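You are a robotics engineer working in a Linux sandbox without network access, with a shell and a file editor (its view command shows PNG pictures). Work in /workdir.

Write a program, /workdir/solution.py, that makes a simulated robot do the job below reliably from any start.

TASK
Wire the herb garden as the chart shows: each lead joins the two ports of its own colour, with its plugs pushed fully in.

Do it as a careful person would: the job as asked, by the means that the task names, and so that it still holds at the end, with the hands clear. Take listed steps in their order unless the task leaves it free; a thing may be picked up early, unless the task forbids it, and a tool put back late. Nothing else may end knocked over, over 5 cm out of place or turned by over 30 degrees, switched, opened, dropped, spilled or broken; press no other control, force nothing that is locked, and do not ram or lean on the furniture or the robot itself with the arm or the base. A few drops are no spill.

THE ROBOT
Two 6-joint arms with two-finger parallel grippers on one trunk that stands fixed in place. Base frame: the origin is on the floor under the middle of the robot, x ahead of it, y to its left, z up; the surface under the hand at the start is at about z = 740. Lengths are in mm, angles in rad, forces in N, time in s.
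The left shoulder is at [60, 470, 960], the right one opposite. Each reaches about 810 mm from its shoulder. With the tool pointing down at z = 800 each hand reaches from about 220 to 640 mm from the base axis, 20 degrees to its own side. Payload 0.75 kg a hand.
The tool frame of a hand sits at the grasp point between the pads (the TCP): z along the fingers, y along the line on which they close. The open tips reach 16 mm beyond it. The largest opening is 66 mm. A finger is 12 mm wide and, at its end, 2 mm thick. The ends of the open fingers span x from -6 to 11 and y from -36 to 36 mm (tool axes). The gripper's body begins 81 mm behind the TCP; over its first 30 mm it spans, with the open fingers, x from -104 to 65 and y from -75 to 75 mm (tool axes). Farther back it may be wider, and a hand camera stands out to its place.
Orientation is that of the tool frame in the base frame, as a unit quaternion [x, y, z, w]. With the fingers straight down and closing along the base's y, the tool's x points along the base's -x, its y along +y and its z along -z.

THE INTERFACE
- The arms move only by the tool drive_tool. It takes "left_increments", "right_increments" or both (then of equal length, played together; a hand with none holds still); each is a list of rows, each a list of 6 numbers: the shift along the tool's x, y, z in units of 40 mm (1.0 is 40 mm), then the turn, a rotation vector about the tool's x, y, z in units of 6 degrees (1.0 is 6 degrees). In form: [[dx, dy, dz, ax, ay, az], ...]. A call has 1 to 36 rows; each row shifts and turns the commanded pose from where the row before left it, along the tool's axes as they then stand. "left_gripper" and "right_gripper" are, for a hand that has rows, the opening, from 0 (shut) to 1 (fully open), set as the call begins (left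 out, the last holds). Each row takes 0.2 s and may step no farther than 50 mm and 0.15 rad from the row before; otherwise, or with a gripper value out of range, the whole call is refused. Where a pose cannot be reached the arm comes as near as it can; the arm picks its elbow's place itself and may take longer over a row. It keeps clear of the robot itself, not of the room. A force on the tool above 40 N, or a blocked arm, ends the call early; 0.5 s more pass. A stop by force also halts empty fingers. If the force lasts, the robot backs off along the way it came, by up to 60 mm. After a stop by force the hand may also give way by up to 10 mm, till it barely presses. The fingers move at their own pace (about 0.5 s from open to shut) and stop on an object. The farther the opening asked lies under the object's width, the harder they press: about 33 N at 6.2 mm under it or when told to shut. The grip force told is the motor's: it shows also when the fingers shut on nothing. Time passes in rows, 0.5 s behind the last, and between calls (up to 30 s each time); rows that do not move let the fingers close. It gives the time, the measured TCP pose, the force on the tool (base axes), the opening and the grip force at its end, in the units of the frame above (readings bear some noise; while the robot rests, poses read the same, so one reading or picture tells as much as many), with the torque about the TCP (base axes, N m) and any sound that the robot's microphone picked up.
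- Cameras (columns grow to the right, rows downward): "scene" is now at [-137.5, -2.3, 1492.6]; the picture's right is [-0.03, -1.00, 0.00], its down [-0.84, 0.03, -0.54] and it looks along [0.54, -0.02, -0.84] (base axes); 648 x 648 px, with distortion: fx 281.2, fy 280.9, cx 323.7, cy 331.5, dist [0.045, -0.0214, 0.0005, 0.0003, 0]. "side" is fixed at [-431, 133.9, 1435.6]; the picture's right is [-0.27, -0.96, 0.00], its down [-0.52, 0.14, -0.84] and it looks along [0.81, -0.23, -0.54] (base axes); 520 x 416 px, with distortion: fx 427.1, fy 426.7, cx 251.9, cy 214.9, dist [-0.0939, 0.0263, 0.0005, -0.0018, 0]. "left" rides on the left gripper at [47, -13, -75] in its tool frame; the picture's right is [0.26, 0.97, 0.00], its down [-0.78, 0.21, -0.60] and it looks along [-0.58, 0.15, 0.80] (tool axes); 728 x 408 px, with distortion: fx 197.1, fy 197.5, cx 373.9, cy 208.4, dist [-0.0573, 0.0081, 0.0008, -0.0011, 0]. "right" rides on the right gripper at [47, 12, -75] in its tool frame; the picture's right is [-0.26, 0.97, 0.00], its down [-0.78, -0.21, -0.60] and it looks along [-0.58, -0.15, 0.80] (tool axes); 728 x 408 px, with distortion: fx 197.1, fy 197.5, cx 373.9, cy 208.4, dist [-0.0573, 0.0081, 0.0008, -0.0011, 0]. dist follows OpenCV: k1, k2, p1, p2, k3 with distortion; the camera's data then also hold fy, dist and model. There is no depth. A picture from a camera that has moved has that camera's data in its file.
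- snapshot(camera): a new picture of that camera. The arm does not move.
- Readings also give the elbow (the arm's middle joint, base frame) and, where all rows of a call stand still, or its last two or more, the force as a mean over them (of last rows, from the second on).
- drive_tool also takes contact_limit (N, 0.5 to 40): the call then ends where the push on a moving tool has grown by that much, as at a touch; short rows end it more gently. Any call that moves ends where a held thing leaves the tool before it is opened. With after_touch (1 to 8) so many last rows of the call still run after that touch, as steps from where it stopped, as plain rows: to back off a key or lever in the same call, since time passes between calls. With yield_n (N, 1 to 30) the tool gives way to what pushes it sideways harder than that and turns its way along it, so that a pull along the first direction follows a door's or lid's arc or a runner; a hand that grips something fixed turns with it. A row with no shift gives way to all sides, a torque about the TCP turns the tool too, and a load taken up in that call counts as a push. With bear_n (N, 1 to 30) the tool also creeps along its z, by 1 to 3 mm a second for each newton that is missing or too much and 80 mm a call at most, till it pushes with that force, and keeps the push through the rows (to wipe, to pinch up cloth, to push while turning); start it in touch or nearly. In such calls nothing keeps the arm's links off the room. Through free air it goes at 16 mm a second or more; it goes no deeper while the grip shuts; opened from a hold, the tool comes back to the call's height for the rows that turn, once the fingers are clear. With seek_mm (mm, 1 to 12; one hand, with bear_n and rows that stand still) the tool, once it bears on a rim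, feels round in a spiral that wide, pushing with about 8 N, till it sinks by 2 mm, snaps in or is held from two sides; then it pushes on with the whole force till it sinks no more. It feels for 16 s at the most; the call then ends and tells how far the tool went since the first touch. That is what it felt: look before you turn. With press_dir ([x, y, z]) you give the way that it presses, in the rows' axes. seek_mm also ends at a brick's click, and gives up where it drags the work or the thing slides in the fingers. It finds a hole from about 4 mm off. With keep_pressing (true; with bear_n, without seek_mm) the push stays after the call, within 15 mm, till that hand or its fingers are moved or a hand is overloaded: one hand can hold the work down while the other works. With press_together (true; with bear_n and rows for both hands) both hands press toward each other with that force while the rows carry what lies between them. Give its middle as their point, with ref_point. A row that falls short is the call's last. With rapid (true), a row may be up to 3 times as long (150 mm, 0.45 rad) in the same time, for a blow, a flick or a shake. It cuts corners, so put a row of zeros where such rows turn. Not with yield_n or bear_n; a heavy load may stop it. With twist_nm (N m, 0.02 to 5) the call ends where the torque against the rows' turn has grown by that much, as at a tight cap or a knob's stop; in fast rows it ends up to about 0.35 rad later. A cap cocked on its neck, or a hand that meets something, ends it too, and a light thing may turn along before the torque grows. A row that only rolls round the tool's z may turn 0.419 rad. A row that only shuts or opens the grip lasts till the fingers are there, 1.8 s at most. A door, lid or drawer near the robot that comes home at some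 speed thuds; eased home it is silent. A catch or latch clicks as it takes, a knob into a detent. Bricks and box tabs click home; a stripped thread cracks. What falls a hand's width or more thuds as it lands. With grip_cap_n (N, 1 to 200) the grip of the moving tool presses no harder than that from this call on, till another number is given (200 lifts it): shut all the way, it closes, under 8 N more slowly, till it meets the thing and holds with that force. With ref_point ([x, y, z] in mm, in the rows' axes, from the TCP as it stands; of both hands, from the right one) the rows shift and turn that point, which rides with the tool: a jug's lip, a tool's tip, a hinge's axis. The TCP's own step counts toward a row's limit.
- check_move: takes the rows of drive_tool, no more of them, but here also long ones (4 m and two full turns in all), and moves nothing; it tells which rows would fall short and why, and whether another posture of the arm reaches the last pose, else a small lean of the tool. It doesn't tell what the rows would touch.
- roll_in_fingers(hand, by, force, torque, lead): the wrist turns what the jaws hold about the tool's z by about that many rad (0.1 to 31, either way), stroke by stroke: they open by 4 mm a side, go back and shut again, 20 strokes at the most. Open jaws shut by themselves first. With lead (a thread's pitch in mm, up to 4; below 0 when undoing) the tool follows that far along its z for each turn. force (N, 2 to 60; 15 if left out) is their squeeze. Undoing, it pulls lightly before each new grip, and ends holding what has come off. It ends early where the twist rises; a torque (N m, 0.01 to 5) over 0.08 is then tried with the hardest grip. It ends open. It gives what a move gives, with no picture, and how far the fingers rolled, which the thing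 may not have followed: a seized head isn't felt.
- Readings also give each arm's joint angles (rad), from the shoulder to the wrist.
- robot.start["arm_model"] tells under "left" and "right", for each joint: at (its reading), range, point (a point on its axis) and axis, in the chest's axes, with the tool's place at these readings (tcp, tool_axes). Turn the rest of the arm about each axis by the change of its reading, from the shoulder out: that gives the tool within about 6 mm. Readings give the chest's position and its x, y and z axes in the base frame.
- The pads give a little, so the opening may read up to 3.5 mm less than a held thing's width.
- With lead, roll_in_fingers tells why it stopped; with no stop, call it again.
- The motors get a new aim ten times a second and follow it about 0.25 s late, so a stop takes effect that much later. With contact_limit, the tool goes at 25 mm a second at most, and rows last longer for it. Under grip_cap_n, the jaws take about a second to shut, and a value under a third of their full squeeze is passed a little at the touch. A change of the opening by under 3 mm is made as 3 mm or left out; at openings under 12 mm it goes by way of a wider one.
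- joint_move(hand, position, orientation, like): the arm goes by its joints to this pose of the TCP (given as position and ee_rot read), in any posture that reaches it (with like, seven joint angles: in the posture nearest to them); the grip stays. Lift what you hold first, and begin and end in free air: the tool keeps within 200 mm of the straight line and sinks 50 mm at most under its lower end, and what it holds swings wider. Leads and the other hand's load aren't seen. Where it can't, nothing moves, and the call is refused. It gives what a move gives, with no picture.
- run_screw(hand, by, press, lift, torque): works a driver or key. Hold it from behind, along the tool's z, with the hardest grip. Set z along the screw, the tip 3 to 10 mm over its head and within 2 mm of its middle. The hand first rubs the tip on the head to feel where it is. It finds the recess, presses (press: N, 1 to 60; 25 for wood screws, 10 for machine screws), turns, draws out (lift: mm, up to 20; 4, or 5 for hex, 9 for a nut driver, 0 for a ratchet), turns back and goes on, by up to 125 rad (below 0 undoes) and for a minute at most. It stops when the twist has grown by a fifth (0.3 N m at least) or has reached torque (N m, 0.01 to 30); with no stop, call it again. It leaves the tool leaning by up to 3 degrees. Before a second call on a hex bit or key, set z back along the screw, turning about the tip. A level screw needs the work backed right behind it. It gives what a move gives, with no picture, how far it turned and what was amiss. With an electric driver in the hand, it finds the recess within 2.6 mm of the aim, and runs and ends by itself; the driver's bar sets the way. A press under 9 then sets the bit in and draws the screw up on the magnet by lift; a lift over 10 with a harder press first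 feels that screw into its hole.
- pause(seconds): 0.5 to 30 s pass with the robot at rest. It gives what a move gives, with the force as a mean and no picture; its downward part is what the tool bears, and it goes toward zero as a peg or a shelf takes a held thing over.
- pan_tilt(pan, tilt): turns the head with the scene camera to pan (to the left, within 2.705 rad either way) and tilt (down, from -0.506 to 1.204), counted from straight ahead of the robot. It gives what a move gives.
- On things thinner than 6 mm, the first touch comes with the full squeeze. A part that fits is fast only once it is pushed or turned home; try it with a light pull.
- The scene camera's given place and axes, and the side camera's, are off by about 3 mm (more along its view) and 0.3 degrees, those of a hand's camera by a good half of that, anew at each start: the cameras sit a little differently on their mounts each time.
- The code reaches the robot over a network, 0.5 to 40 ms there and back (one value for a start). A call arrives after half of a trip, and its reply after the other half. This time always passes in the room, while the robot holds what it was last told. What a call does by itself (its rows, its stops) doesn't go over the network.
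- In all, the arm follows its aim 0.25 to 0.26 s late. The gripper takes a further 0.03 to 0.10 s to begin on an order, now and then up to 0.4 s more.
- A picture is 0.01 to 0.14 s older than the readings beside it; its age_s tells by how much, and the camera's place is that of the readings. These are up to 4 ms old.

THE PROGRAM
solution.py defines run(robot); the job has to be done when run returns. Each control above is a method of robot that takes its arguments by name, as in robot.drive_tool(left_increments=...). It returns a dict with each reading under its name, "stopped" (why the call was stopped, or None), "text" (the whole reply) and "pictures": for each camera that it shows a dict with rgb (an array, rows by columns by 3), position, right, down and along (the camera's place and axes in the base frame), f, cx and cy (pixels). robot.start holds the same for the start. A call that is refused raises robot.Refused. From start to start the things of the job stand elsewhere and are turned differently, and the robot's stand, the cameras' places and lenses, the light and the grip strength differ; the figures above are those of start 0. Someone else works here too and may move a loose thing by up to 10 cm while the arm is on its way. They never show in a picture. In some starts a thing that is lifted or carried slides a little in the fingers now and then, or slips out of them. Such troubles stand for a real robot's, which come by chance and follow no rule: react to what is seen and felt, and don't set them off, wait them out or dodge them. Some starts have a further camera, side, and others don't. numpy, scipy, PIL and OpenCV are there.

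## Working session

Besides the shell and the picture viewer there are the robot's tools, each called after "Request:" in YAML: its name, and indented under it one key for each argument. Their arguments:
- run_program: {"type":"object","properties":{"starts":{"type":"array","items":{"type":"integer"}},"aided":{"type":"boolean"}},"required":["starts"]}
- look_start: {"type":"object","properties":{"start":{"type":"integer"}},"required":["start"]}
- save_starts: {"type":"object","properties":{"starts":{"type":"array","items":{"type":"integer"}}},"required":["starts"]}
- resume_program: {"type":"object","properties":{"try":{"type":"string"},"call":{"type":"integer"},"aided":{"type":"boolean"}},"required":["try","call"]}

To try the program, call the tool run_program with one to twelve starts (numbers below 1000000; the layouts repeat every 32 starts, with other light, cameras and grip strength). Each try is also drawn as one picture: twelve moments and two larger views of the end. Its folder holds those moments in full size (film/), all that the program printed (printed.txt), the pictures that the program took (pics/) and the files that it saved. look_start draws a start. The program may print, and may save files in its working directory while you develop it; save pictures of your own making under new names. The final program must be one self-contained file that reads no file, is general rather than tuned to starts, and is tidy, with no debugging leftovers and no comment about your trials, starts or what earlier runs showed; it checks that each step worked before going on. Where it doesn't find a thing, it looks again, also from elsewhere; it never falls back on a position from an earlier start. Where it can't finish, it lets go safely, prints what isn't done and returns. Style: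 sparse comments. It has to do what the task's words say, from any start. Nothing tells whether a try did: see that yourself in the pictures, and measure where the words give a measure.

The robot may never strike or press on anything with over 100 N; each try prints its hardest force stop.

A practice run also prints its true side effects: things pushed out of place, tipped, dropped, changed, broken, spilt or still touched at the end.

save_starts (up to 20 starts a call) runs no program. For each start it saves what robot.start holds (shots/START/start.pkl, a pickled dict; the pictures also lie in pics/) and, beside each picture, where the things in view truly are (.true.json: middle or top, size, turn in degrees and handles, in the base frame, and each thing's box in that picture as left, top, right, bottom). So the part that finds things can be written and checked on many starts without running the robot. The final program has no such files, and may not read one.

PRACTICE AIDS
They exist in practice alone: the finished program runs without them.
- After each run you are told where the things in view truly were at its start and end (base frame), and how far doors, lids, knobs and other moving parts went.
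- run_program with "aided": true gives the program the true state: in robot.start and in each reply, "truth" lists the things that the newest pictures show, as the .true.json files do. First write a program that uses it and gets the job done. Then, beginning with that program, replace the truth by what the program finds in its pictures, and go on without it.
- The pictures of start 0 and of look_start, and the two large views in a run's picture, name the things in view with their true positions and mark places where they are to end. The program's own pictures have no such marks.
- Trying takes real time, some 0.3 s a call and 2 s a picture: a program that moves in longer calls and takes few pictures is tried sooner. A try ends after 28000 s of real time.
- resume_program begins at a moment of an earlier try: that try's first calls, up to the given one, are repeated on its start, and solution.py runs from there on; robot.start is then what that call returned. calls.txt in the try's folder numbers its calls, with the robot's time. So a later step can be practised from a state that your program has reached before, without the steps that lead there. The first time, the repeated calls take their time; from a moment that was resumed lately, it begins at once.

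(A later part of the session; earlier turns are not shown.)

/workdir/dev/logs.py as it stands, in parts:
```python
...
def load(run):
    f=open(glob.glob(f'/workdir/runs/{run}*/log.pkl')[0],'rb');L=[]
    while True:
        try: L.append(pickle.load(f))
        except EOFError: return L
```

View /workdir/runs/008_start0/film.png

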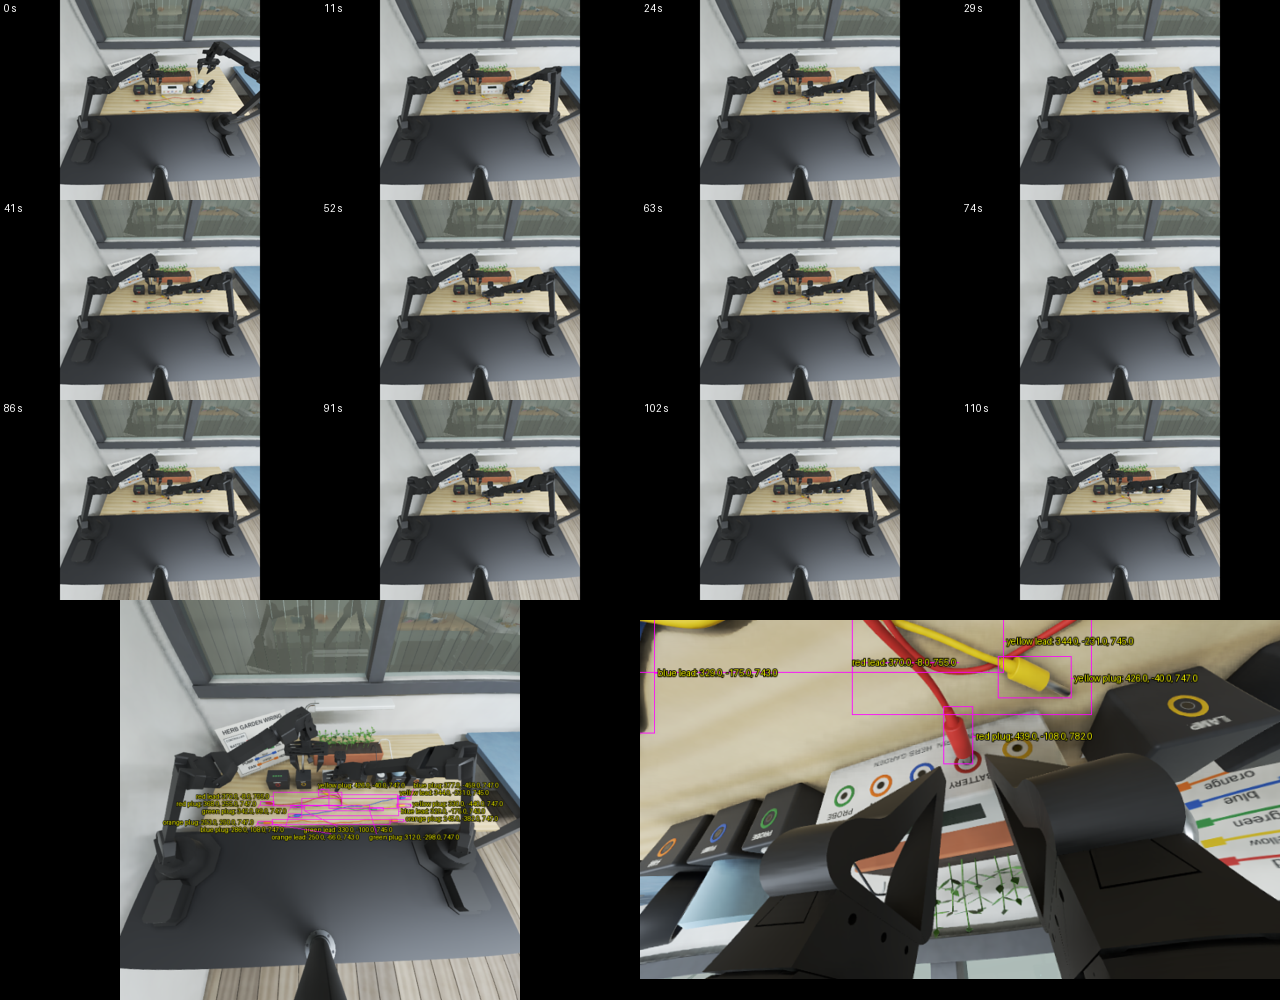

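```bash
cd /workdir; ls; ls dev runs; cat dev/kin.py dev/arm.py
```

```text
dev
pics
runs
shots
solution.py
start0
dev:
a1.py
a2.py
a3.py
a4.py
a5.py
a6.py
a7.py
a8.py
a9.py
arm.py
build.py
e1.py
e2.py
e3.py
geo.py
kin.py
logs.py
m0.png
m1.png
m2.png
m3.png
mont.py
obs005.pkl
rec.py
tile.py
v.png
vis.py

runs:
003_start0
004_start0
005_start0
006_start0
007_start0
008_start0
009_start0
010_start0
import numpy as np
from scipy.spatial.transform import Rotation as Rot
DOWN=np.array([[-1.,0,0],[0,1,0],[0,0,-1]])
LIVE=[0,1,3,4,5,6]
def rv2m(v):
    a=np.linalg.norm(v)
    if a<1e-12: return np.eye(3)
    x,y,z=v/a;K=np.array([[0,-z,y],[z,0,-x],[-y,x,0]]);return np.eye(3)+np.sin(a)*K+(1-np.cos(a))*K@K
def m2rv(R): return Rot.from_matrix(R).as_rotvec()
def orient(yaw,tilt,roll=0):
    return Rot.from_euler('ZXY',[yaw,roll,-tilt],degrees=True).as_matrix()@DOWN
def pose(r,h): return np.array(r[h+'_position'],float),Rot.from_quat(r[h+'_ee_rot']).as_matrix()
class Kin:
    def __init__(s,start,h):
        m=start['arm_model'][h];c=np.array(start['chest position'])
        s.q0=np.array(m['at'])[LIVE];s.lim=np.array(m['range'])[LIVE]
        s.pt=np.array(m['point'])[LIVE]+c;s.ax=np.array(m['axis'])[LIVE];s.ax/=np.linalg.norm(s.ax,axis=1)[:,None]
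        s.p0=np.array(m['tcp'])+c;s.R0=Rot.from_matrix(np.array(m['tool_axes']).T).as_matrix()
    def fk(s,q,jac=False):
        R=np.eye(3);t=np.zeros(3);A=[];P=[]
        for i in range(6):
            A.append(R@s.ax[i]);P.append(R@s.pt[i]+t)
            Q=rv2m(s.ax[i]*(q[i]-s.q0[i]));t=t+R@(s.pt[i]-Q@s.pt[i]);R=R@Q
        p=R@s.p0+t
        if jac: return p,R@s.R0,np.vstack([np.cross(A,p-np.array(P)).T,np.array(A).T])
        return p,R@s.R0
    def ik(s,p,R,q):
        q=np.array(q,float);W=np.array([1,1,1,200,200,200.])
        for i in range(60):
            a,B,J=s.fk(q,True);e=np.r_[p-a,m2rv(R@B.T)]*W
            if np.linalg.norm(e)<1e-3: break
            J=J*W[:,None];d=np.linalg.solve(J.T@J+1*np.eye(6),J.T@e);q+=d*min(1,0.3/np.abs(d).max())
        return q,np.linalg.norm(e)
from kin import *
HALF=np.array([.004,.018,.006,.004,.003,.003])
class Arm:
    def __init__(s,robot,name):
        s.robot,s.name=robot,name;s.kin=Kin(robot.start,name);s.q=s.kin.q0
        s.read(robot.start);s.cmd=s.q.copy();s.cp,s.cR=s.p,s.R;s.mid=np.array([0,-.008,0,.005,-.004,0.]);s.mid0=s.mid.copy()
    def read(s,r):
        s.last=r;s.p,s.R=pose(r,s.name);s.opening=r[s.name+'_opening']
        s.q=s.kin.ik(s.p,s.R,np.array(r[s.name+'_joint angles'])[LIVE])[0]
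    def play(s,qs,still=0,**k):
        rows=[];q0=s.q
        for q in qs:
            p,R=s.kin.fk(q);rows.append(list(s.cR.T@(p-s.cp)/40)+list(np.degrees(m2rv(s.cR.T@R))/6));s.cp,s.cR,s.cmd=p,R,q
        rows+=[[0.]*6]*still
        if 'grip' in k: k[s.name+'_gripper']=k.pop('grip')/66
        for i in range(0,len(rows),36):
            r=s.robot.drive_tool(**{s.name+'_increments':rows[i:i+36]},**k);s.read(r)
            if r['stopped'] or 'out of reach' in r['text']: print('STOP',r['stopped']);s.cmd,s.cp,s.cR=s.q,s.p,s.R;return False
        d=s.q-q0;moved=abs(d)>0.003
        return True
    def line(s,p,R,step=20,ang=0.1):
        p0,R0=s.p,s.R;rv=m2rv(R@R0.T);n=int(max(1,np.ceil(np.linalg.norm(p-p0)/step),np.ceil(np.linalg.norm(rv)/ang)))
        qs=[s.q]
        for t in np.arange(1,n+1)/n:
            q,e=s.kin.ik(p0+t*(p-p0),rv2m(rv*t)@R0,qs[-1]);qs.append(q)
        return qs
    def follow(s,qs,still=0,**k):
        lag=s.cmd-s.q;out=[]
        for a,b in zip(qs[:-1],qs[1:]):
            d=b-a;lag=np.where(abs(d)>0.0004,s.mid+np.sign(d)*HALF,lag);out.append(b+lag)
        return s.play(out,still,**k)
    def go(s,p,R,step=20,**k): return s.follow(s.line(np.array(p,float),R,step),**k)
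    def settle(s,p,R,tol=0.4,tries=4,step=5):
        for i in range(tries):
            s.go(p,R,step,still=1);e=s.p-p
            print('   settle',e.round(1),np.degrees(m2rv(s.R@R.T)).round(1),((s.cmd-s.q)*1000).round())
            if np.linalg.norm(e)<tol: break
```

```bash
cd /workdir; cat dev/vis.py; cat dev/e1.py; cat dev/rec.py dev/build.py dev/logs.py dev/tile.py
```

```text
import numpy as np, cv2
from scipy import ndimage as ndi
from kin import *
HUES={'red':0.,'orange':25.,'yellow':51.,'green':130.,'blue':220.}
class Cam:
    def __init__(s,pic):
        s.img=np.asarray(pic['rgb'],np.float32)
        s.f=np.array([pic['f'],pic.get('fy',pic['f'])],float);s.c=np.array([pic['cx'],pic['cy']],float)
        s.k=np.array(pic.get('dist',np.zeros(5)),float)
        s.p=np.array(pic['position'],float)
        s.R=Rot.from_matrix(np.array([pic['right'],pic['down'],pic['along']],float).T).as_matrix()
    def pix(s,P):
        z=np.maximum(P[...,2],1e-3);x,y=P[...,0]/z,P[...,1]/z;r2=x*x+y*y;k1,k2,p1,p2,k3=s.k
        g=1+r2*(k1+r2*(k2+r2*k3))
        uv=np.stack([x*g+2*p1*x*y+p2*(r2+2*x*x),y*g+p1*(r2+2*y*y)+2*p2*x*y],-1)*s.f+s.c
        uv[r2>7]=-1e4
        return uv
    def project(s,P): return s.pix((np.asarray(P,float)-s.p)@s.R)
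    def rays(s,uv):
        K=np.array([[s.f[0],0,s.c[0]],[0,s.f[1],s.c[1]],[0,0,1]])
        n=cv2.undistortPointsIter(np.asarray(uv,float).reshape(-1,1,2),K,s.k,None,None,(3,40,1e-7)).reshape(-1,2)
        return np.c_[n,np.ones(len(n))]@s.R.T
    def sample(s,uv,img=None):
        m=uv.astype(np.float32).reshape(-1,uv.shape[-2],2)
        img=s.img if img is None else img
        return cv2.remap(img,m[...,0],m[...,1],cv2.INTER_LINEAR).reshape(uv.shape[:-1]+img.shape[2:])
def chroma(rgb):
    r,g,b=rgb[...,0],rgb[...,1],rgb[...,2]
    return (r-(g+b)/2)+1j*(g-b)*0.866
def hue_score(c,name):
    d=np.degrees(np.angle(c*np.exp(-1j*np.radians(HUES[name]))))
    w={'red':14,'orange':11,'yellow':13,'green':40,'blue':35}[name]
    return np.abs(c)*np.exp(-0.5*(d/w)**2)
def scene_ports(cam,Z=777):
    ys=np.arange(-800,520,1.5);xs=np.arange(400,700,2.);dz=np.arange(-18,18.1,1.5)
    rr=np.hypot(*np.meshgrid(dz,dz));ring=(abs(rr-10.4)<2).astype(np.float32);out=((rr>15.5)&(rr<19)).astype(np.float32);mid=(rr<4).astype(np.float32)
    C=np.zeros((len(xs),len(ys)),complex);S=C.copy()
    for i,x in enumerate(xs):
        P=np.stack(np.broadcast_arrays(x,ys[None],Z+dz[:,None]),-1)
        im=cam.sample(cam.project(P))
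        a,b,m=[cv2.filter2D(im,-1,k/k.sum())[len(dz)//2] for k in(ring,out,mid)]
        C[i]=(chroma(a)-0.7*chroma(b)-0.3*chroma(m))/(a.mean(-1)+60);S[i]=chroma(b)/(b.mean(-1)+30)
    sc={n:hue_score(C,n)*np.exp(-(np.abs(S)/0.2)**4) for n in HUES}
    best=None
    for i in range(2,len(xs)-2):
        tot=0;found={}
        for n,m in sc.items():
            band=m[i-2:i+3]*np.array([.9,.97,1,.97,.9])[:,None];v=band.max(0);found[n]=[]
            for k in range(2):
                j=v.argmax();tot+=np.sqrt(v[j]);found[n].append((xs[i-2+band[:,j].argmax()],ys[j],v[j]));v[abs(ys-ys[j])<60]=0
        if best is None or tot>best[0]: best=(tot,found)
    return best[1]
RING=10.4
def find_ring(cam,c,name,reach=25):
    s=0.75;g=np.arange(-reach-20,reach+20.1,s)
    P=c+np.stack(np.broadcast_arrays(0.,g[None],g[:,None]),-1)
    im=cam.sample(cam.project(P));m=hue_score(chroma(im)/(im.mean(-1)+40),name).astype(np.float32)
    m=np.minimum(m,0.25)
    k=np.arange(-18,18.1,s);rr=np.hypot(*np.meshgrid(k,k));best=(0,None,1)
    for sc in(.85,.92,1,1.08,1.17):
        a=(abs(rr-RING*sc)<1.4*sc)*1.;b=((abs(rr-15*sc)<1.5)|(rr<7*sc))*1.
        v=cv2.filter2D(m,-1,(a/a.sum()-b/b.sum()).astype(np.float32));v[np.hypot(*np.meshgrid(g,g))>reach]=0
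        i=np.unravel_index(v.argmax(),v.shape)
        if v[i]>best[0]: best=(v[i],cam.p+(P[i]-cam.p)/sc)
    return best[:2]
def ring_points(cam,c,name,n=72):
    a=np.arange(n)*2*np.pi/n;d=np.stack([0*a,np.cos(a),np.sin(a)],1);r=np.arange(5.6,15.3,0.2)
    im=cam.sample(cam.project(c+d[:,None]*r[:,None]))
    bg=(im[:,:4].mean(1)+im[:,-4:].mean(1))/2;fg=im[:,abs(r-RING)<0.9].mean(1)
    u=fg-bg;w=((im-bg[:,None])*u[:,None]).sum(-1)/((u*u).sum(-1)[:,None]+1e-6)
    ok=(hue_score(chroma(fg)/(fg.mean(-1)+40),name)>0.1)&(np.abs(w[:,:4].mean(1))<0.15)&(np.abs(w[:,[0,1,2,3,-4,-3,-2,-1]]).max(1)<0.3)
    w=np.clip(w-0.25,0,0.5);mid=(w*r).sum(1)/(w.sum(1)+1e-9);wd=w.sum(1)*0.4
    ok&=(wd>2.2)&(wd<5)
    return cam.project(c+d*mid[:,None])[ok],wd[ok]
def fit_ring(cam,c,name):
    from scipy.optimize import least_squares
    for it in range(3):
        uv,wd=ring_points(cam,c,name)
        if len(uv)<24: return None
        d=cam.rays(uv)
        def res(c): return np.linalg.norm(cam.p+d*((c[0]-cam.p[0])/d[:,:1])-c,axis=1)-RING
        o=least_squares(res,c,loss='soft_l1',f_scale=0.15);c=o.x
    return c,uv,np.sqrt(np.mean(o.fun**2)),wd.mean()
TABLE=np.array([181.,158.,118.])
TINT={'red':0.85-0.16j,'orange':0.40+0.44j,'yellow':0.02+0.72j,'green':-0.66+0.25j,'blue':-0.48-0.82j}
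R_BODY,L_BODY,R_PIN,L_PIN=7.,28.,3.,26.
def logc(rgb):
    l=np.log(rgb+10);return (l[...,0]-l[...,1])+1j*(l[...,1]-l[...,2])
def member(z,name):
    u=z/TINT[name];w=0.33 if name in('orange','yellow') else 0.5
    lo=0.5 if name=='blue' else 0.3
    return (np.clip((u.real-lo)/(0.8-lo),0,1)*np.clip(1.8-np.abs(np.angle(u))/w*1.3,0,1)).astype(np.float32)
def outline(o,c,a,r=R_BODY,lo=-L_BODY/2,hi=L_BODY/2,n=12):
    v=o-c;s=v@a;e=v-s*a;rho=np.linalg.norm(e);e=e/rho;f=np.cross(a,e);p0=np.arccos(min(r/rho,0.999))
    rim=lambda ph,t:c+np.multiply.outer(t+0*ph,a)+r*(np.outer(np.cos(ph),e)+np.outer(np.sin(ph),f))
    u=(np.arange(n)+0.5)/n;near,far=p0*(2*u-1),-p0-u*(2*np.pi-2*p0)
    return [rim(np.full(n,-p0),lo+(hi-lo)*u),rim(far if s>hi else near,hi),rim(np.full(n,p0),hi+(lo-hi)*u),rim((far if s<lo else near)[::-1],lo)]
def unit(v): return v/np.linalg.norm(v,axis=-1,keepdims=True)
def lying_score(cam,m,C,yaw):
    a=np.stack([np.cos(yaw),np.sin(yaw),0*yaw],-1)[None,:,None];C=C[:,None,None]
    f=unit(np.cross(a,cam.p-C))
    def at(t,l): 
        t,l=[v.reshape(-1,1) for v in np.meshgrid(t,l)]
        return cam.sample(cam.project(C+a*t+f*l),m)
    body=at([-11,-4,4,11],[-4.5,0,4.5]).mean(-1)
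    side=at([-11,-4,4,11],[-10.5,10.5]).mean(-1)
    tail=at([-20,-26,-34],[0]).mean(-1);neck=at([-28,-36],[-7,7]).mean(-1);pin=at([24,32,40],[-3,0,3]).mean(-1)
    return body-0.7*side-0.4*neck+0.3*tail-0.5*pin
def find_lying(cam,m,xs,ys,z,count=2):
    G=np.stack(np.broadcast_arrays(xs[:,None],ys[None],z),-1).astype(float);step=xs[1]-xs[0]
    v=ndi.gaussian_filter(cam.sample(cam.project(G),m),5/step);out=[]
    for k in range(count+4):
        i=np.unravel_index(v.argmax(),v.shape)
        if v[i]<0.2: break
        c,yaw=G[i],0.
        for span,turn,n in((9,np.pi,24),(3,0.25,7)):
            g=np.linspace(-span,span,7);C=c+np.stack(np.broadcast_arrays(g[:,None],g[None],0.),-1).reshape(-1,3)
            Y=yaw+np.linspace(-turn,turn,n,endpoint=turn<3);S=lying_score(cam,m,C,Y)
            a,b=np.unravel_index(S.argmax(),S.shape);c,yaw=C[a],Y[b]
        v[np.linalg.norm(G-G[i],axis=-1)<18]=0
        out.append((S.max(),c,np.array([np.cos(yaw),np.sin(yaw),0.])))
    keep=[]
    for o in sorted(out,key=lambda o:-o[0]):
        if all(np.linalg.norm(o[1]-k[1])>25 for k in keep): keep.append(o)
    return keep[:count]
def edges(cam,m,uv,nrm,w):
    t=np.arange(-w-3,w+3.01,0.25);pts=uv[:,None]+nrm[:,None]*t[:,None]
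    M=cam.sample(pts,m);I=cam.sample(pts)
    cs=np.cumsum(M,1);sc=(2*cs[:,12:-12]-cs[:,:-24]-cs[:,24:])/12
    j=(sc-0.02*abs(t[12:-12])).argmax(1);row=np.arange(len(j));q=sc[row,j]
    J=I[row[:,None],j[:,None]+12+np.arange(-10,11)]
    u=J[:,0]-J[:,-1];wv=np.clip(((J-J[:,-1:])*u[:,None]).sum(-1)/((u*u).sum(-1)[:,None]+1e-6),0,1)
    return uv+nrm*(t[j+12]+(wv.sum(1)-10.5)*0.25)[:,None],q
def fit_plug(cam,m,c,a,stiff=5.):
    from scipy.optimize import least_squares
    s=unit(np.cross([0,0,1.],a));u=np.cross(a,s);x=np.zeros(5)
    geo=lambda x:(c+x[:3],unit(a+s*x[3]/30+u*x[4]/30))
    pts=lambda x:[cam.project(v) for v in outline(cam.p,*geo(x))]
    for w in(7,4,2,2):
        S=pts(x);uv=np.vstack(S);N=unit(np.vstack([np.gradient(v,axis=0) for v in S])[:,::-1]*[1,-1])
        N*=np.sign(((uv-uv.mean(0))*N).sum(1))[:,None]
        E,q=edges(cam,m,uv,N,w);ok=q>0.4
        if ok.sum()<16: return None
        o=least_squares(lambda x:np.r_[((np.vstack(pts(x))-E)*N).sum(1)[ok],x[4]*stiff/30,x[2]/20],x,loss='soft_l1',f_scale=0.3);x=o.x
    return (*geo(x),(abs(o.fun[:-2])<0.7).sum()/len(ok))
def table_tint(cam,x0=300,x1=420):
    g=np.stack(np.broadcast_arrays(np.linspace(x0,x1,30)[:,None],np.linspace(-600,400,200)[None],740.),-1).reshape(-1,3)
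    uv=cam.project(g);uv=uv[(uv>0).all(1)&(uv<np.array(cam.img.shape[1::-1])-1).all(1)]
    px=cam.sample(uv[None])[0];z=logc(px);ok=(px.mean(1)>70)&(abs(z-logc(TABLE))<0.25)
    return np.median(z[ok].real)+1j*np.median(z[ok].imag)
def in_tool(cam,p,R):
    import copy
    c=copy.copy(cam);c.p=R.T@(cam.p-p);c.R=R.T@cam.R;return c
def held_geo(x): return x[:3],np.array([-np.cos(x[3]/30),0,np.sin(x[3]/30)])
def fit_held(cam,m,x,sig=(20,20,20,20),show=None):
    from scipy.optimize import least_squares
    side=np.sign(cam.p[1]);x0=x.copy()
    def P3(x): return outline(cam.p,*held_geo(x),n=20)
    for w in(5,3,2,2):
        S=P3(x);P=np.vstack(S);c,a=held_geo(x);t=(P-c)@a;lat=(P-c)[:,1]*side
        S=[cam.project(v) for v in S];uv=np.vstack(S);N=unit(np.vstack([np.gradient(v,axis=0) for v in S])[:,::-1]*[1,-1])
        N*=np.sign(((uv-uv.mean(0))*N).sum(1))[:,None]
        E,q=edges(cam,m,uv,N,w);ok=(q>0.4)&~((lat>2)&(t>-8))&~((t<-13)&(abs(lat)<4.5))
        if ok.sum()<16: return None
        o=least_squares(lambda x:np.r_[((cam.project(np.vstack(P3(x)))-E)*N).sum(1)[ok],(x-x0)/sig],x,loss='soft_l1',f_scale=0.3);x=o.x
    if show is not None: show+=[E[ok]]
    return x,(abs(o.fun[:-4])<0.7).sum(),np.median(abs(o.fun[:-4]))
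def run(robot):
    robot=Rec(robot);A=Arm(robot,'right');name='red'
    def snap(tag=''):
        r=robot.snapshot(camera=A.name);cam=Cam(r['pictures'][A.name])
        T=[t for t in r.get('truth',[]) if t['name']==name+' plug']
        print(tag,'pic',robot.n,'tcp',A.p,'open',A.opening,'F',A.last[A.name+'_force'],[(t['centre'],t['yaw'],t['tilt']) for t in T if np.linalg.norm(A.p-t['centre'])<120]);return cam
    c=np.array([385,-359,747.]);a=np.array([0,-1.,0]);tilt=30
    def grasp(c,a,up):
        R=orient(np.degrees(np.arctan2(a[1],a[0])),tilt);tip=R@[11,0,16.]
        return c+a*(-3)+[0,0,up-7]-tip,R
    p,R=grasp(c,a,50);A.go(p+[0,0,60],R);A.go(p,R,grip=36,still=1)
    z0=None
    for up in(20,8,None):
        cam=snap()
        if z0 is None: z0=table_tint(cam)
        m=member(logc(cam.img)-z0,name);g=np.arange(-50,50,1.5)
        sc,c,a=find_lying(cam,m,c[0]+g,c[1]+g,c[2],1)[0];print('found',sc,c,a)
        c,a,q=fit_plug(cam,m,c,a);print('fit',c,a,q);a=unit(a*[1,1,0])
        if up: p,R=grasp(c,a,up);A.settle(p,R,1.,2,10)
    for up in(5,3,1,-1,-3):
        p,R=grasp(c,a,up);A.go(p,R,2,grip=26);print('down',up,(A.p-p).round(1),((A.cmd-A.q)*1000).round(),A.last['right_force'])
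        if A.p[2]-p[2]>1.8: break
    A.play([A.q+A.mid0*1+np.array([0,-.01,0,0,0,0])],still=1)
    A.play([],still=5,grip=0);snap('shut')
    A.go(A.p+[0,0,50],A.R,10,still=1)
    R=orient(0,tilt-2);port=np.array([457,-111,778.]);x=np.array([6,-3,14,14.])
    def look(tag):
        nonlocal x,port
        cam=snap(tag);x,n,e=fit_held(in_tool(cam,A.p,A.R),member(logc(cam.img)-z0,name),x);c,a=held_geo(x);tip=c+44*a
        v,c1=find_ring(cam,port,name,8);f=fit_ring(cam,c1,name) if c1 is not None else None
        if f and len(f[1])>38: port=f[0]
        print('   held',x[:3].round(1),np.degrees(x[3]/30).round(1),n,'tip',tip.round(1),'ring',f and (f[0].round(1),len(f[1])),'tip-port',(A.p+A.R@tip-port).round(1));return tip
    tip=np.array([-33,-3,35.])
    A.go(port-R@tip+[-60,0,20],R);A.go(port-R@tip+[-30,0,0],R);tip=look('far')
    for d in[(0,3),(0,-3),(3,0),(-3,0),(0,1.5),(0,-1.5),(1.5,0),(0,0)]:
        aim=lambda g:port-R@tip+[-g,*d]
        A.go(aim(20),R,5);A.go(aim(10),R,3);tip=look(str(d))
        o=[]
        for g in(4,1,-2,-5,-8):
            A.go(aim(g),R,1.5);o.append('%s F%.0f'%((A.p+A.R@tip-port).round(1),A.last['right_force'][0]))
        print('  ',' '.join(o));look('in')
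        if d!=(0,0): A.go(aim(8),R,3)
    for g in range(-11,-52,-4):
        ok=A.go(aim(g),R,2);print(g,(A.p+A.R@tip-port).round(1),np.degrees(m2rv(A.R@R.T)).round(1),((A.cmd-A.q)*1000).round(),A.last['right_force'],A.last['text'].split('\n')[-1][:60])
        if not ok or A.last['right_force'][0]<-32: break
    look('home')
    A.play([A.q+A.mid0],still=1);A.play([],still=3,grip=26);snap('open');A.go(A.p+[-10,0,40],A.R);snap('away')
class Rec:
    def __init__(s,robot):
        s.r=robot;s.start=robot.start;s.Refused=robot.Refused;s.f=open('log.pkl','wb');s.n=0;s.dump('start',{},robot.start)
    def dump(s,name,k,r):
        import pickle
        pickle.dump((name,k,r),s.f);s.f.flush()
    def __getattr__(s,name):
        def f(**k):
            r=getattr(s.r,name)(**k);s.n+=1;s.dump(name,k,r);return r
        return f
import sys,re
src=''.join(open('/workdir/dev/'+f).read()+'\n' for f in sys.argv[1:])
src=re.sub(r'(?m)^from (kin|vis|arm) import \*\n','',src)
open('/workdir/solution.py','w').write(src)
import pickle,glob,numpy as np
np.set_printoptions(precision=3,suppress=True,linewidth=200)
def load(run):
    f=open(glob.glob(f'/workdir/runs/{run}*/log.pkl')[0],'rb');L=[]
    while True:
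        try: L.append(pickle.load(f))
        except EOFError: return L
import cv2,sys,numpy as np,glob,os
def tile(ims,cols,out='/workdir/dev/v.png'):
    h=max(i.shape[0] for i in ims);w=max(i.shape[1] for i in ims)
    ims=[cv2.copyMakeBorder(i,0,h-i.shape[0],0,w-i.shape[1],cv2.BORDER_CONSTANT) for i in ims]
    while len(ims)%cols: ims.append(np.zeros_like(ims[0]))
    cv2.imwrite(out,np.vstack([np.hstack(ims[i:i+cols]) for i in range(0,len(ims),cols)]))
def load(run,n,scale=1,crop=None):
    f=glob.glob(f'/workdir/runs/{run}*/pics/{int(n):03d}_*.png')[0]
    im=cv2.imread(f)
    if crop: im=im[crop[1]:crop[3],crop[0]:crop[2]]
    if 'left' in f or 'right' in f: im=im[::-1,::-1]
    im=cv2.resize(im,None,fx=scale,fy=scale,interpolation=cv2.INTER_CUBIC if scale>1 else cv2.INTER_AREA)
    cv2.putText(im,str(n),(3,16),0,0.55,(255,0,255),2)
    return im
if __name__=='__main__':
    run,cols,scale=sys.argv[1],int(sys.argv[2]),float(sys.argv[3])
    crop=None;ns=sys.argv[4:]
    if ',' in ns[0]: crop=list(map(int,ns[0].split(',')));ns=ns[1:]
    tile([load(run,n,scale,crop) for n in ns],cols)
```

View /workdir/start0/pics/000_scene.png

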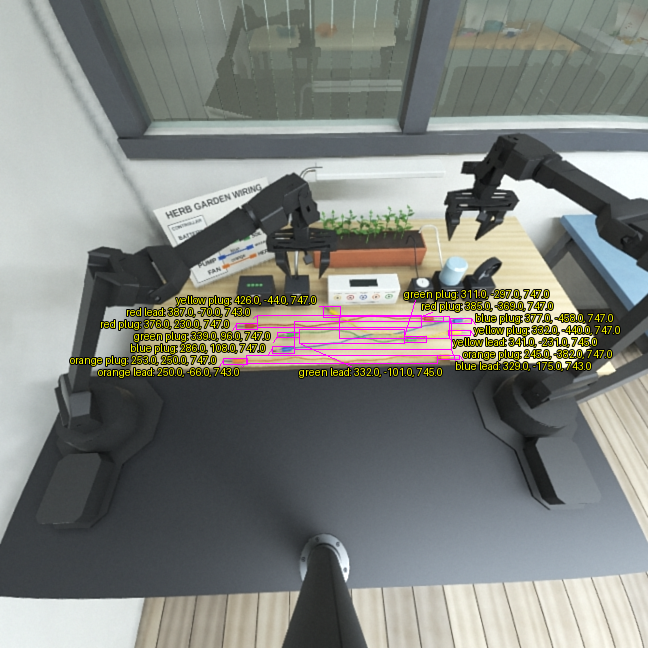

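```bash
cd /workdir; ls runs/008_start0 runs/008_start0/film runs/008_start0/pics | head -80; cat shots/0/pics/000_scene.true.json | head -c 2500; python3 -c "
import pickle
s=pickle.load(open('shots/0/start.pkl','rb'));print(s.keys());print(s['arm_model']['right']);print(s['text'])"
```

```text
runs/008_start0:
calls.txt
film
film.png
log.pkl
pics
printed.txt
solution.py

runs/008_start0/film:
00_0s.png
01_11s.png
02_24s.png
03_29s.png
04_41s.png
05_52s.png
06_63s.png
07_74s.png
08_86s.png
09_91s.png
10_102s.png
11_110s.png

runs/008_start0/pics:
000_left.json
000_left.png
000_right.json
000_right.png
000_scene.json
000_scene.png
000_side.json
000_side.png
004_right.json
004_right.png
007_right.json
007_right.png
010_right.json
010_right.png
017_right.json
017_right.png
022_right.json
022_right.png
026_right.json
026_right.png
033_right.json
033_right.png
038_right.json
038_right.png
045_right.json
045_right.png
049_right.json
049_right.png
056_right.json
056_right.png
061_right.json
061_right.png
068_right.json
068_right.png
073_right.json
073_right.png
080_right.json
080_right.png
084_right.json
084_right.png
091_right.json
091_right.png
096_right.json
096_right.png
103_right.json
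103_right.png
108_right.json
108_right.png
115_right.json
115_right.png
123_right.json
123_right.png
127_right.json
127_right.png
129_right.json
129_right.png
{"time_s": 0.0, "things": [{"name": "red lead", "centre": [387.0, -70.0, 743.0], "corners": [[376.0, 198.0, 747.0], [376.0, 198.0, 747.0], [388.0, -337.0, 747.0], [388.0, -337.0, 747.0]], "top_z": 748.0, "box": [257, 315, 421, 327]}, {"name": "red plug", "centre": [376.0, 230.0, 747.0], "size": [14.0, 14.0, 68.0], "yaw": 1.0, "tilt": 90, "foot_top_z": [739.0, 755.0], "box": [236, 323, 257, 329]}, {"name": "red plug", "centre": [385.0, -369.0, 747.0], "size": [14.0, 14.0, 68.0], "yaw": 175.0, "tilt": 90, "foot_top_z": [739.0, 755.0], "box": [421, 316, 443, 321]}, {"name": "yellow lead", "centre": [341.0, -231.0, 745.0], "corners": [[407.0, -70.0, 747.0], [329.0, -408.0, 747.0], [329.0, -408.0, 747.0], [407.0, -70.0, 747.0]], "top_z": 748.0, "box": [339, 316, 449, 338]}, {"name": "yellow plug", "centre": [426.0, -44.0, 747.0], "size": [14.0, 14.0, 68.0], "yaw": 142.0, "tilt": 90, "foot_top_z": [739.0, 755.0], "box": [323, 306, 340, 317]}, {"name": "yellow plug", "centre": [332.0, -440.0, 747.0], "size": [14.0, 14.0, 68.0], "yaw": 7.0, "tilt": 90, "foot_top_z": [739.0, 755.0], "box": [448, 330, 470, 335]}, {"name": "green lead", "centre": [332.0, -101.0, 745.0], "corners": [[344.0, 64.0, 747.0], [309.0, -265.0, 747.0], [309.0, -265.0, 747.0], [344.0, 64.0, 747.0]], "top_z": 748.0, "box": [299, 329, 404, 343]}, {"name": "green plug", "centre": [339.0, 96.0, 747.0], "size": [14.0, 14.0, 68.0], "yaw": 10.0, "tilt": 90, "foot_top_z": [739.0, 755.0], "box": [277, 332, 299, 337]}, {"name": "green plug", "centre": [311.0, -297.0, 747.0], "size": [14.0, 14.0, 68.0], "yaw": -178.0, "tilt": 90, "foot_top_z": [739.0, 755.0], "box":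 [404, 336, 426, 342]}, {"name": "blue lead", "centre": [329.0, -175.0, 743.0], "corners": [[290.0, 77.0, 747.0], [290.0, 77.0, 747.0], [372.0, -427.0, 747.0], [372.0, -427.0, 747.0]], "top_z": 748.0, "box": [294, 321, 451, 349]}, {"name": "blue plug", "centre": [286.0, 108.0, 747.0], "size": [14.0, 14.0, 68.0], "yaw": 8.0, "tilt": 90, "foot_top_z": [739.0, 755.0], "box": [272, 346, 294, 353]}, {"name": "blue plug", "centre": [377.0, -458.0, 747.0], "size": [14.0, 14.0, 68.0], "yaw": -172.0, "tilt": 90, "foot_top_z": [739.0, 755.0], "box": [450, 318, 471, 323]}, {"name": "orange lead", "centre": [250.0, -66.0, 743.0], "corners": [[253.0, 218.0, 747.0], [253.0, 218.0, 747.0], [245.0, -350.0, 747.0], [245.0, -350.0, 747.0]], "top_z": 748.0, "box": [246, 355, 437, 363]}, {"name": "orange plug", "centre": [253.0, 250.0, 747.0], "size": [14.0, 14.0dict_keys(['stopped', 'text', 'time', 'left_position', 'left_ee_rot', 'left_force', 'left_wrist_torque', 'left_opening', 'left_gripper_force', 'left_joint angles', 'left_elbow', 'right_position', 'right_ee_rot', 'right_force', 'right_wrist_torque', 'right_opening', 'right_gripper_force', 'right_joint angles', 'right_elbow', 'chest position', 'chest axes', 'head pan, tilt', 'pictures', 'arm_model'])
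{'at': [0.23597, 0.15254, 0.0, 1.49784, -0.00209, 1.50168, 0.23318], 'range': [[-3.05433, 3.05433], [-1.81514, 1.22173], [0.0, 0.0], [0.03491, 3.10669], [-3.05433, 3.05433], [-1.8326, 2.19911], [-3.05433, 3.05433]], 'point': [[60.0, -470.0, -48.1], [60.0, -470.0, 0.0], [60.0, -470.0, 0.0], [161.6, -445.6, 287.5], [355.4, -399.0, 271.5], [452.3, -375.7, 263.6], [451.3, -376.2, 158.8]], 'axis': [[0.0, 0.0, 1.0], [-0.2337, 0.9723, 0.0], [0.0, 0.0, 0.0], [-0.2337, 0.9723, 0.0], [0.9692, 0.233, -0.0796], [-0.2339, 0.9723, -0.0021], [-0.0099, -0.0045, -0.9999]], 'slides': [False, False, False, False, False, False, False], 'tcp': [450.4, -376.6, 63.8], 'tool_axes': [[-1.0, -0.0021, 0.0091], [-0.0021, 1.0, -0.0045], [-0.0091, -0.0045, -0.9999]]}
time: 0.0
left_position: [353.1, 26.5, 1002.2]
left_ee_rot: [0.001, 1.0, 0.006, -0.004]
left_force: [-0.3, 0.2, -1.0]
left_wrist_torque: [-0.02, -0.05, 0.02]
left_opening: 65.9
left_gripper_force: 0.0
left_joint angles: [0.986, 0.702, 0.0, 0.698, 0.0, 1.758, 0.984]
left_elbow: [191.9, 271.0, 1151.2]
right_position: [450.4, -376.5, 1023.9]
right_ee_rot: [-0.001, 1.0, -0.003, -0.004]
right_force: [0.5, 0.1, 0.1]
right_wrist_torque: [0.04, -0.06, 0.01]
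right_opening: 65.9
right_gripper_force: 0.0
right_joint angles: [0.236, 0.152, 0.0, 1.497, -0.002, 1.501, 0.234]
right_elbow: [162.0, -446.2, 1246.8]
chest position: [0.1, 0.1, 960.2]
chest axes: [[1.0, 0.0, 0.0], [0.0, 1.0, 0.0], [0.0, 0.0, 1.0]]
head pan, tilt: [-0.033, 1.002]
```

View /workdir/start0/pics/000_side.png

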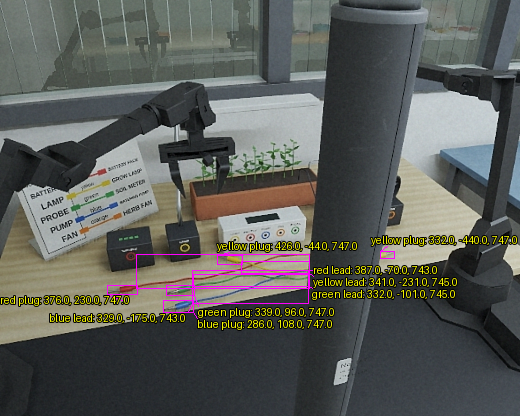

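```bash
cd /workdir; python3 dev/tile.py 008 2 1 4 10 17 22 26 129; cat runs/008_start0/printed.txt | head -40
```

```text
 pic 3 tcp [ 385.9 -356.9  810.9] open 35.8 F [-0.2, 1.9, 5.5] [([385.0, -369.0, 747.0], 175.0, 90)]
found 1.3 [ 384.5 -358.5  747. ] [-0.08323692 -0.99652979  0.        ]
fit [ 383.94172377 -360.30599814  742.66003029] [-0.08274889 -0.99645905 -0.01489939] 0.875
   settle [0.6 0.8 1.2] [ 0.6 -0.1 -0.2] [-1. 15. -6.  1. -4.  8.]
   settle [1.3 1.4 0.7] [ 0.4 -0.5 -0.4] [ 4. 12. -3. -2.  3. -3.]
 pic 6 tcp [ 385.4 -357.4  775.7] open 35.8 F [-9.8, -7.1, 4.4] [([385.0, -369.0, 747.0], 175.0, 90)]
found 1.2988956 [ 383.44172377 -362.30599814  742.66003029] [-0.08323692 -0.99652979  0.        ]
fit [ 384.05026877 -360.01649339  742.75127703] [-0.09216542 -0.99574229  0.00168298] 0.875
   settle [1.6 1.3 2.1] [ 0.4 -0.6  0.1] [ 4. 18. -8.  2. -1.  1.]
   settle [1.8 1.8 0.4] [ 0.3 -0.3 -0.2] [ 4. 10.  0.  6. -0. -4.]
 pic 9 tcp [ 386.  -356.7  763.5] open 35.8 F [-8.9, -6.8, 4.0] [([385.0, -369.0, 747.0], 175.0, 90)]
found 1.2798162 [ 383.05026877 -364.01649339  742.75127703] [-0.08323692 -0.99652979  0.        ]
fit [ 384.62033415 -359.17976341  743.7695048 ] [-0.10299593 -0.99458163 -0.01411458] 0.8125
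down 5 [1.6 1.3 1.2] [-3. 12. -1.  4. -1.  3.] [-9.6, -5.4, 4.0]
down 3 [2.  1.6 1.6] [ 4. 14.  9.  0. -5. -2.] [1.6, 0.0, 4.6]
down 1 [1.6 1.4 2.6] [  3.  16.  10.  -0. -10.  -4.] [0.2, 0.6, 6.1]
shut pic 15 tcp [ 386.1 -355.8  759.7] open 12.8 F [3.3, 1.9, -2.0] [([383.0, -368.0, 747.0], 172.0, 90)]
far pic 19 tcp [ 383.3 -109.3  794.8] open 12.8 F [-8.0, -9.1, 5.3] [([395.0, -109.0, 783.0], -85.0, 89)]
   held [ 4.8 -2.9 16.2] 29.6 37 tip [-33.5  -2.9  37.9] ring (array([ 457.7, -111.7,  777. ]), 36) tip-port [-26.3  -1.7  -0.9]
(0, 3) pic 22 tcp [ 400.8 -110.9  798.8] open 12.8 F [-8.3, -9.3, 4.3] [([413.0, -110.0, 787.0], -85.0, 89)]
   held [ 4.6 -3.2 16.2] 28.5 39 tip [-34.   -3.2  37.2] ring None tip-port [-8.7 -3.6  4.1]
   [-2.7 -1.7  3.3] F-8 [-0.1 -1.1  2.8] F-11 [ 0.9 -0.7  1.3] F-11 [ 1.8 -0.3  0.4] F-13 [ 5.5 -0.4  0.1] F-11
in pic 28 tcp [ 415.1 -108.3  795.1] open 12.5 F [-10.8, -11.0, 1.3] [([427.0, -108.0, 783.0], -78.0, 88)]
   held [ 5.  -3.  16.2] 29.5 37 tip [-33.3  -3.   37.8] ring None tip-port [ 5.2 -0.2 -0.8]
(0, -3) pic 32 tcp [ 400.6 -108.1  790.9] open 12.5 F [-8.2, -10.5, 3.5] [([413.0, -107.0, 779.0], -82.0, 89)]
   held [ 4.7 -2.9 16.8] 29.5 37 tip [-33.6  -2.9  38.5] ring (array([ 456.3, -111.9,  777.3]), 38) tip-port [-8.6 -0.1 -5. ]
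   [-2.1 -1.3 -2.7] F-8 [ 0.7 -1.2 -3.5] F-8 [ 1.5  0.2 -2.6] F-13 [ 1.6  0.3 -3.1] F-18 [ 1.7  0.5 -4.7] F-17
in pic 38 tcp [ 411.2 -107.   792. ] open 12.8 F [-17.4, -9.5, 10.6] [([423.0, -106.0, 781.0], -92.0, 90)]
   held [ 4.7 -2.8 16.1] 26.4 39 tip [-34.7  -2.8  35.6] ring (array([ 457.5, -111.9,  776.8]), 32) tip-port [ 1.4  0.6 -1.6]
(3, 0) pic 42 tcp [ 401.6 -105.6  795.3] open 12.8 F [-8.7, -10.0, 4.0] [([413.0, -105.0, 784.0], -96.0, 91)]
   held [ 5.  -3.1 15.9] 26.9 45 tip [-34.3  -3.1  35.8] ring (array([ 456. , -111.8,  777.8]), 41) tip-port [-7.3  3.1  2.1]
   [-2.   1.6  0.5] F-7 [ 0.6  1.3 -0.3] F-8 [ 3.   1.1 -0.4] F-11 [ 7.   0.7 -0.4] F-9 [ 9.5  0.5 -0.4] F-12
in pic 48 tcp [ 418.5 -107.8  792.9] open 12.5 F [-11.5, -13.3, 5.4] [([430.0, -107.0, 782.0], -97.0, 91)]
   held [ 4.9 -2.8 15.9] 26.8 42 tip [-34.4  -2.8  35.8] ring (array([ 456.8, -111.9,  777. ]), 28) tip-port [ 9.6  0.7 -0.4]
(-3, 0) pic 52 tcp [ 400.6 -112.4  792.8] open 12.5 F [-7.9, -10.0, 3.2] [([412.0, -112.0, 781.0], -97.0, 91)]
   held [ 4.9 -3.3 15.8] 27.1 44 tip [-34.3  -3.3  35.8] ring (array([ 455.7, -112. ,  777.8]), 26) tip-port [-8.3 -4.2 -0.4]
   [-2.7 -4.1 -0.2] F-8 [ 0.5 -4.3 -0.2] F-9 [ 0.4 -2.8 -1.1] F-11 [ 4.3 -0.3 -0.1] F-10 [ 5.2 -0.3 -0.2] F-10
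in pic 58 tcp [ 414.  -109.1  793. ] open 12.5 F [-10.3, -9.0, 3.1] [([426.0, -108.0, 782.0], -97.0, 91)]
   held [ 4.8 -2.9 16.1] 26.6 36 tip [-34.6  -2.9  35.9] ring None tip-port [ 5.4  0.1 -0.1]
(0, 1.5) pic 62 tcp [ 400.  -110.   794.9] open 12.5 F [-8.1, -10.9, 3.2] [([412.0, -109.0, 784.0], -98.0, 91)]
```

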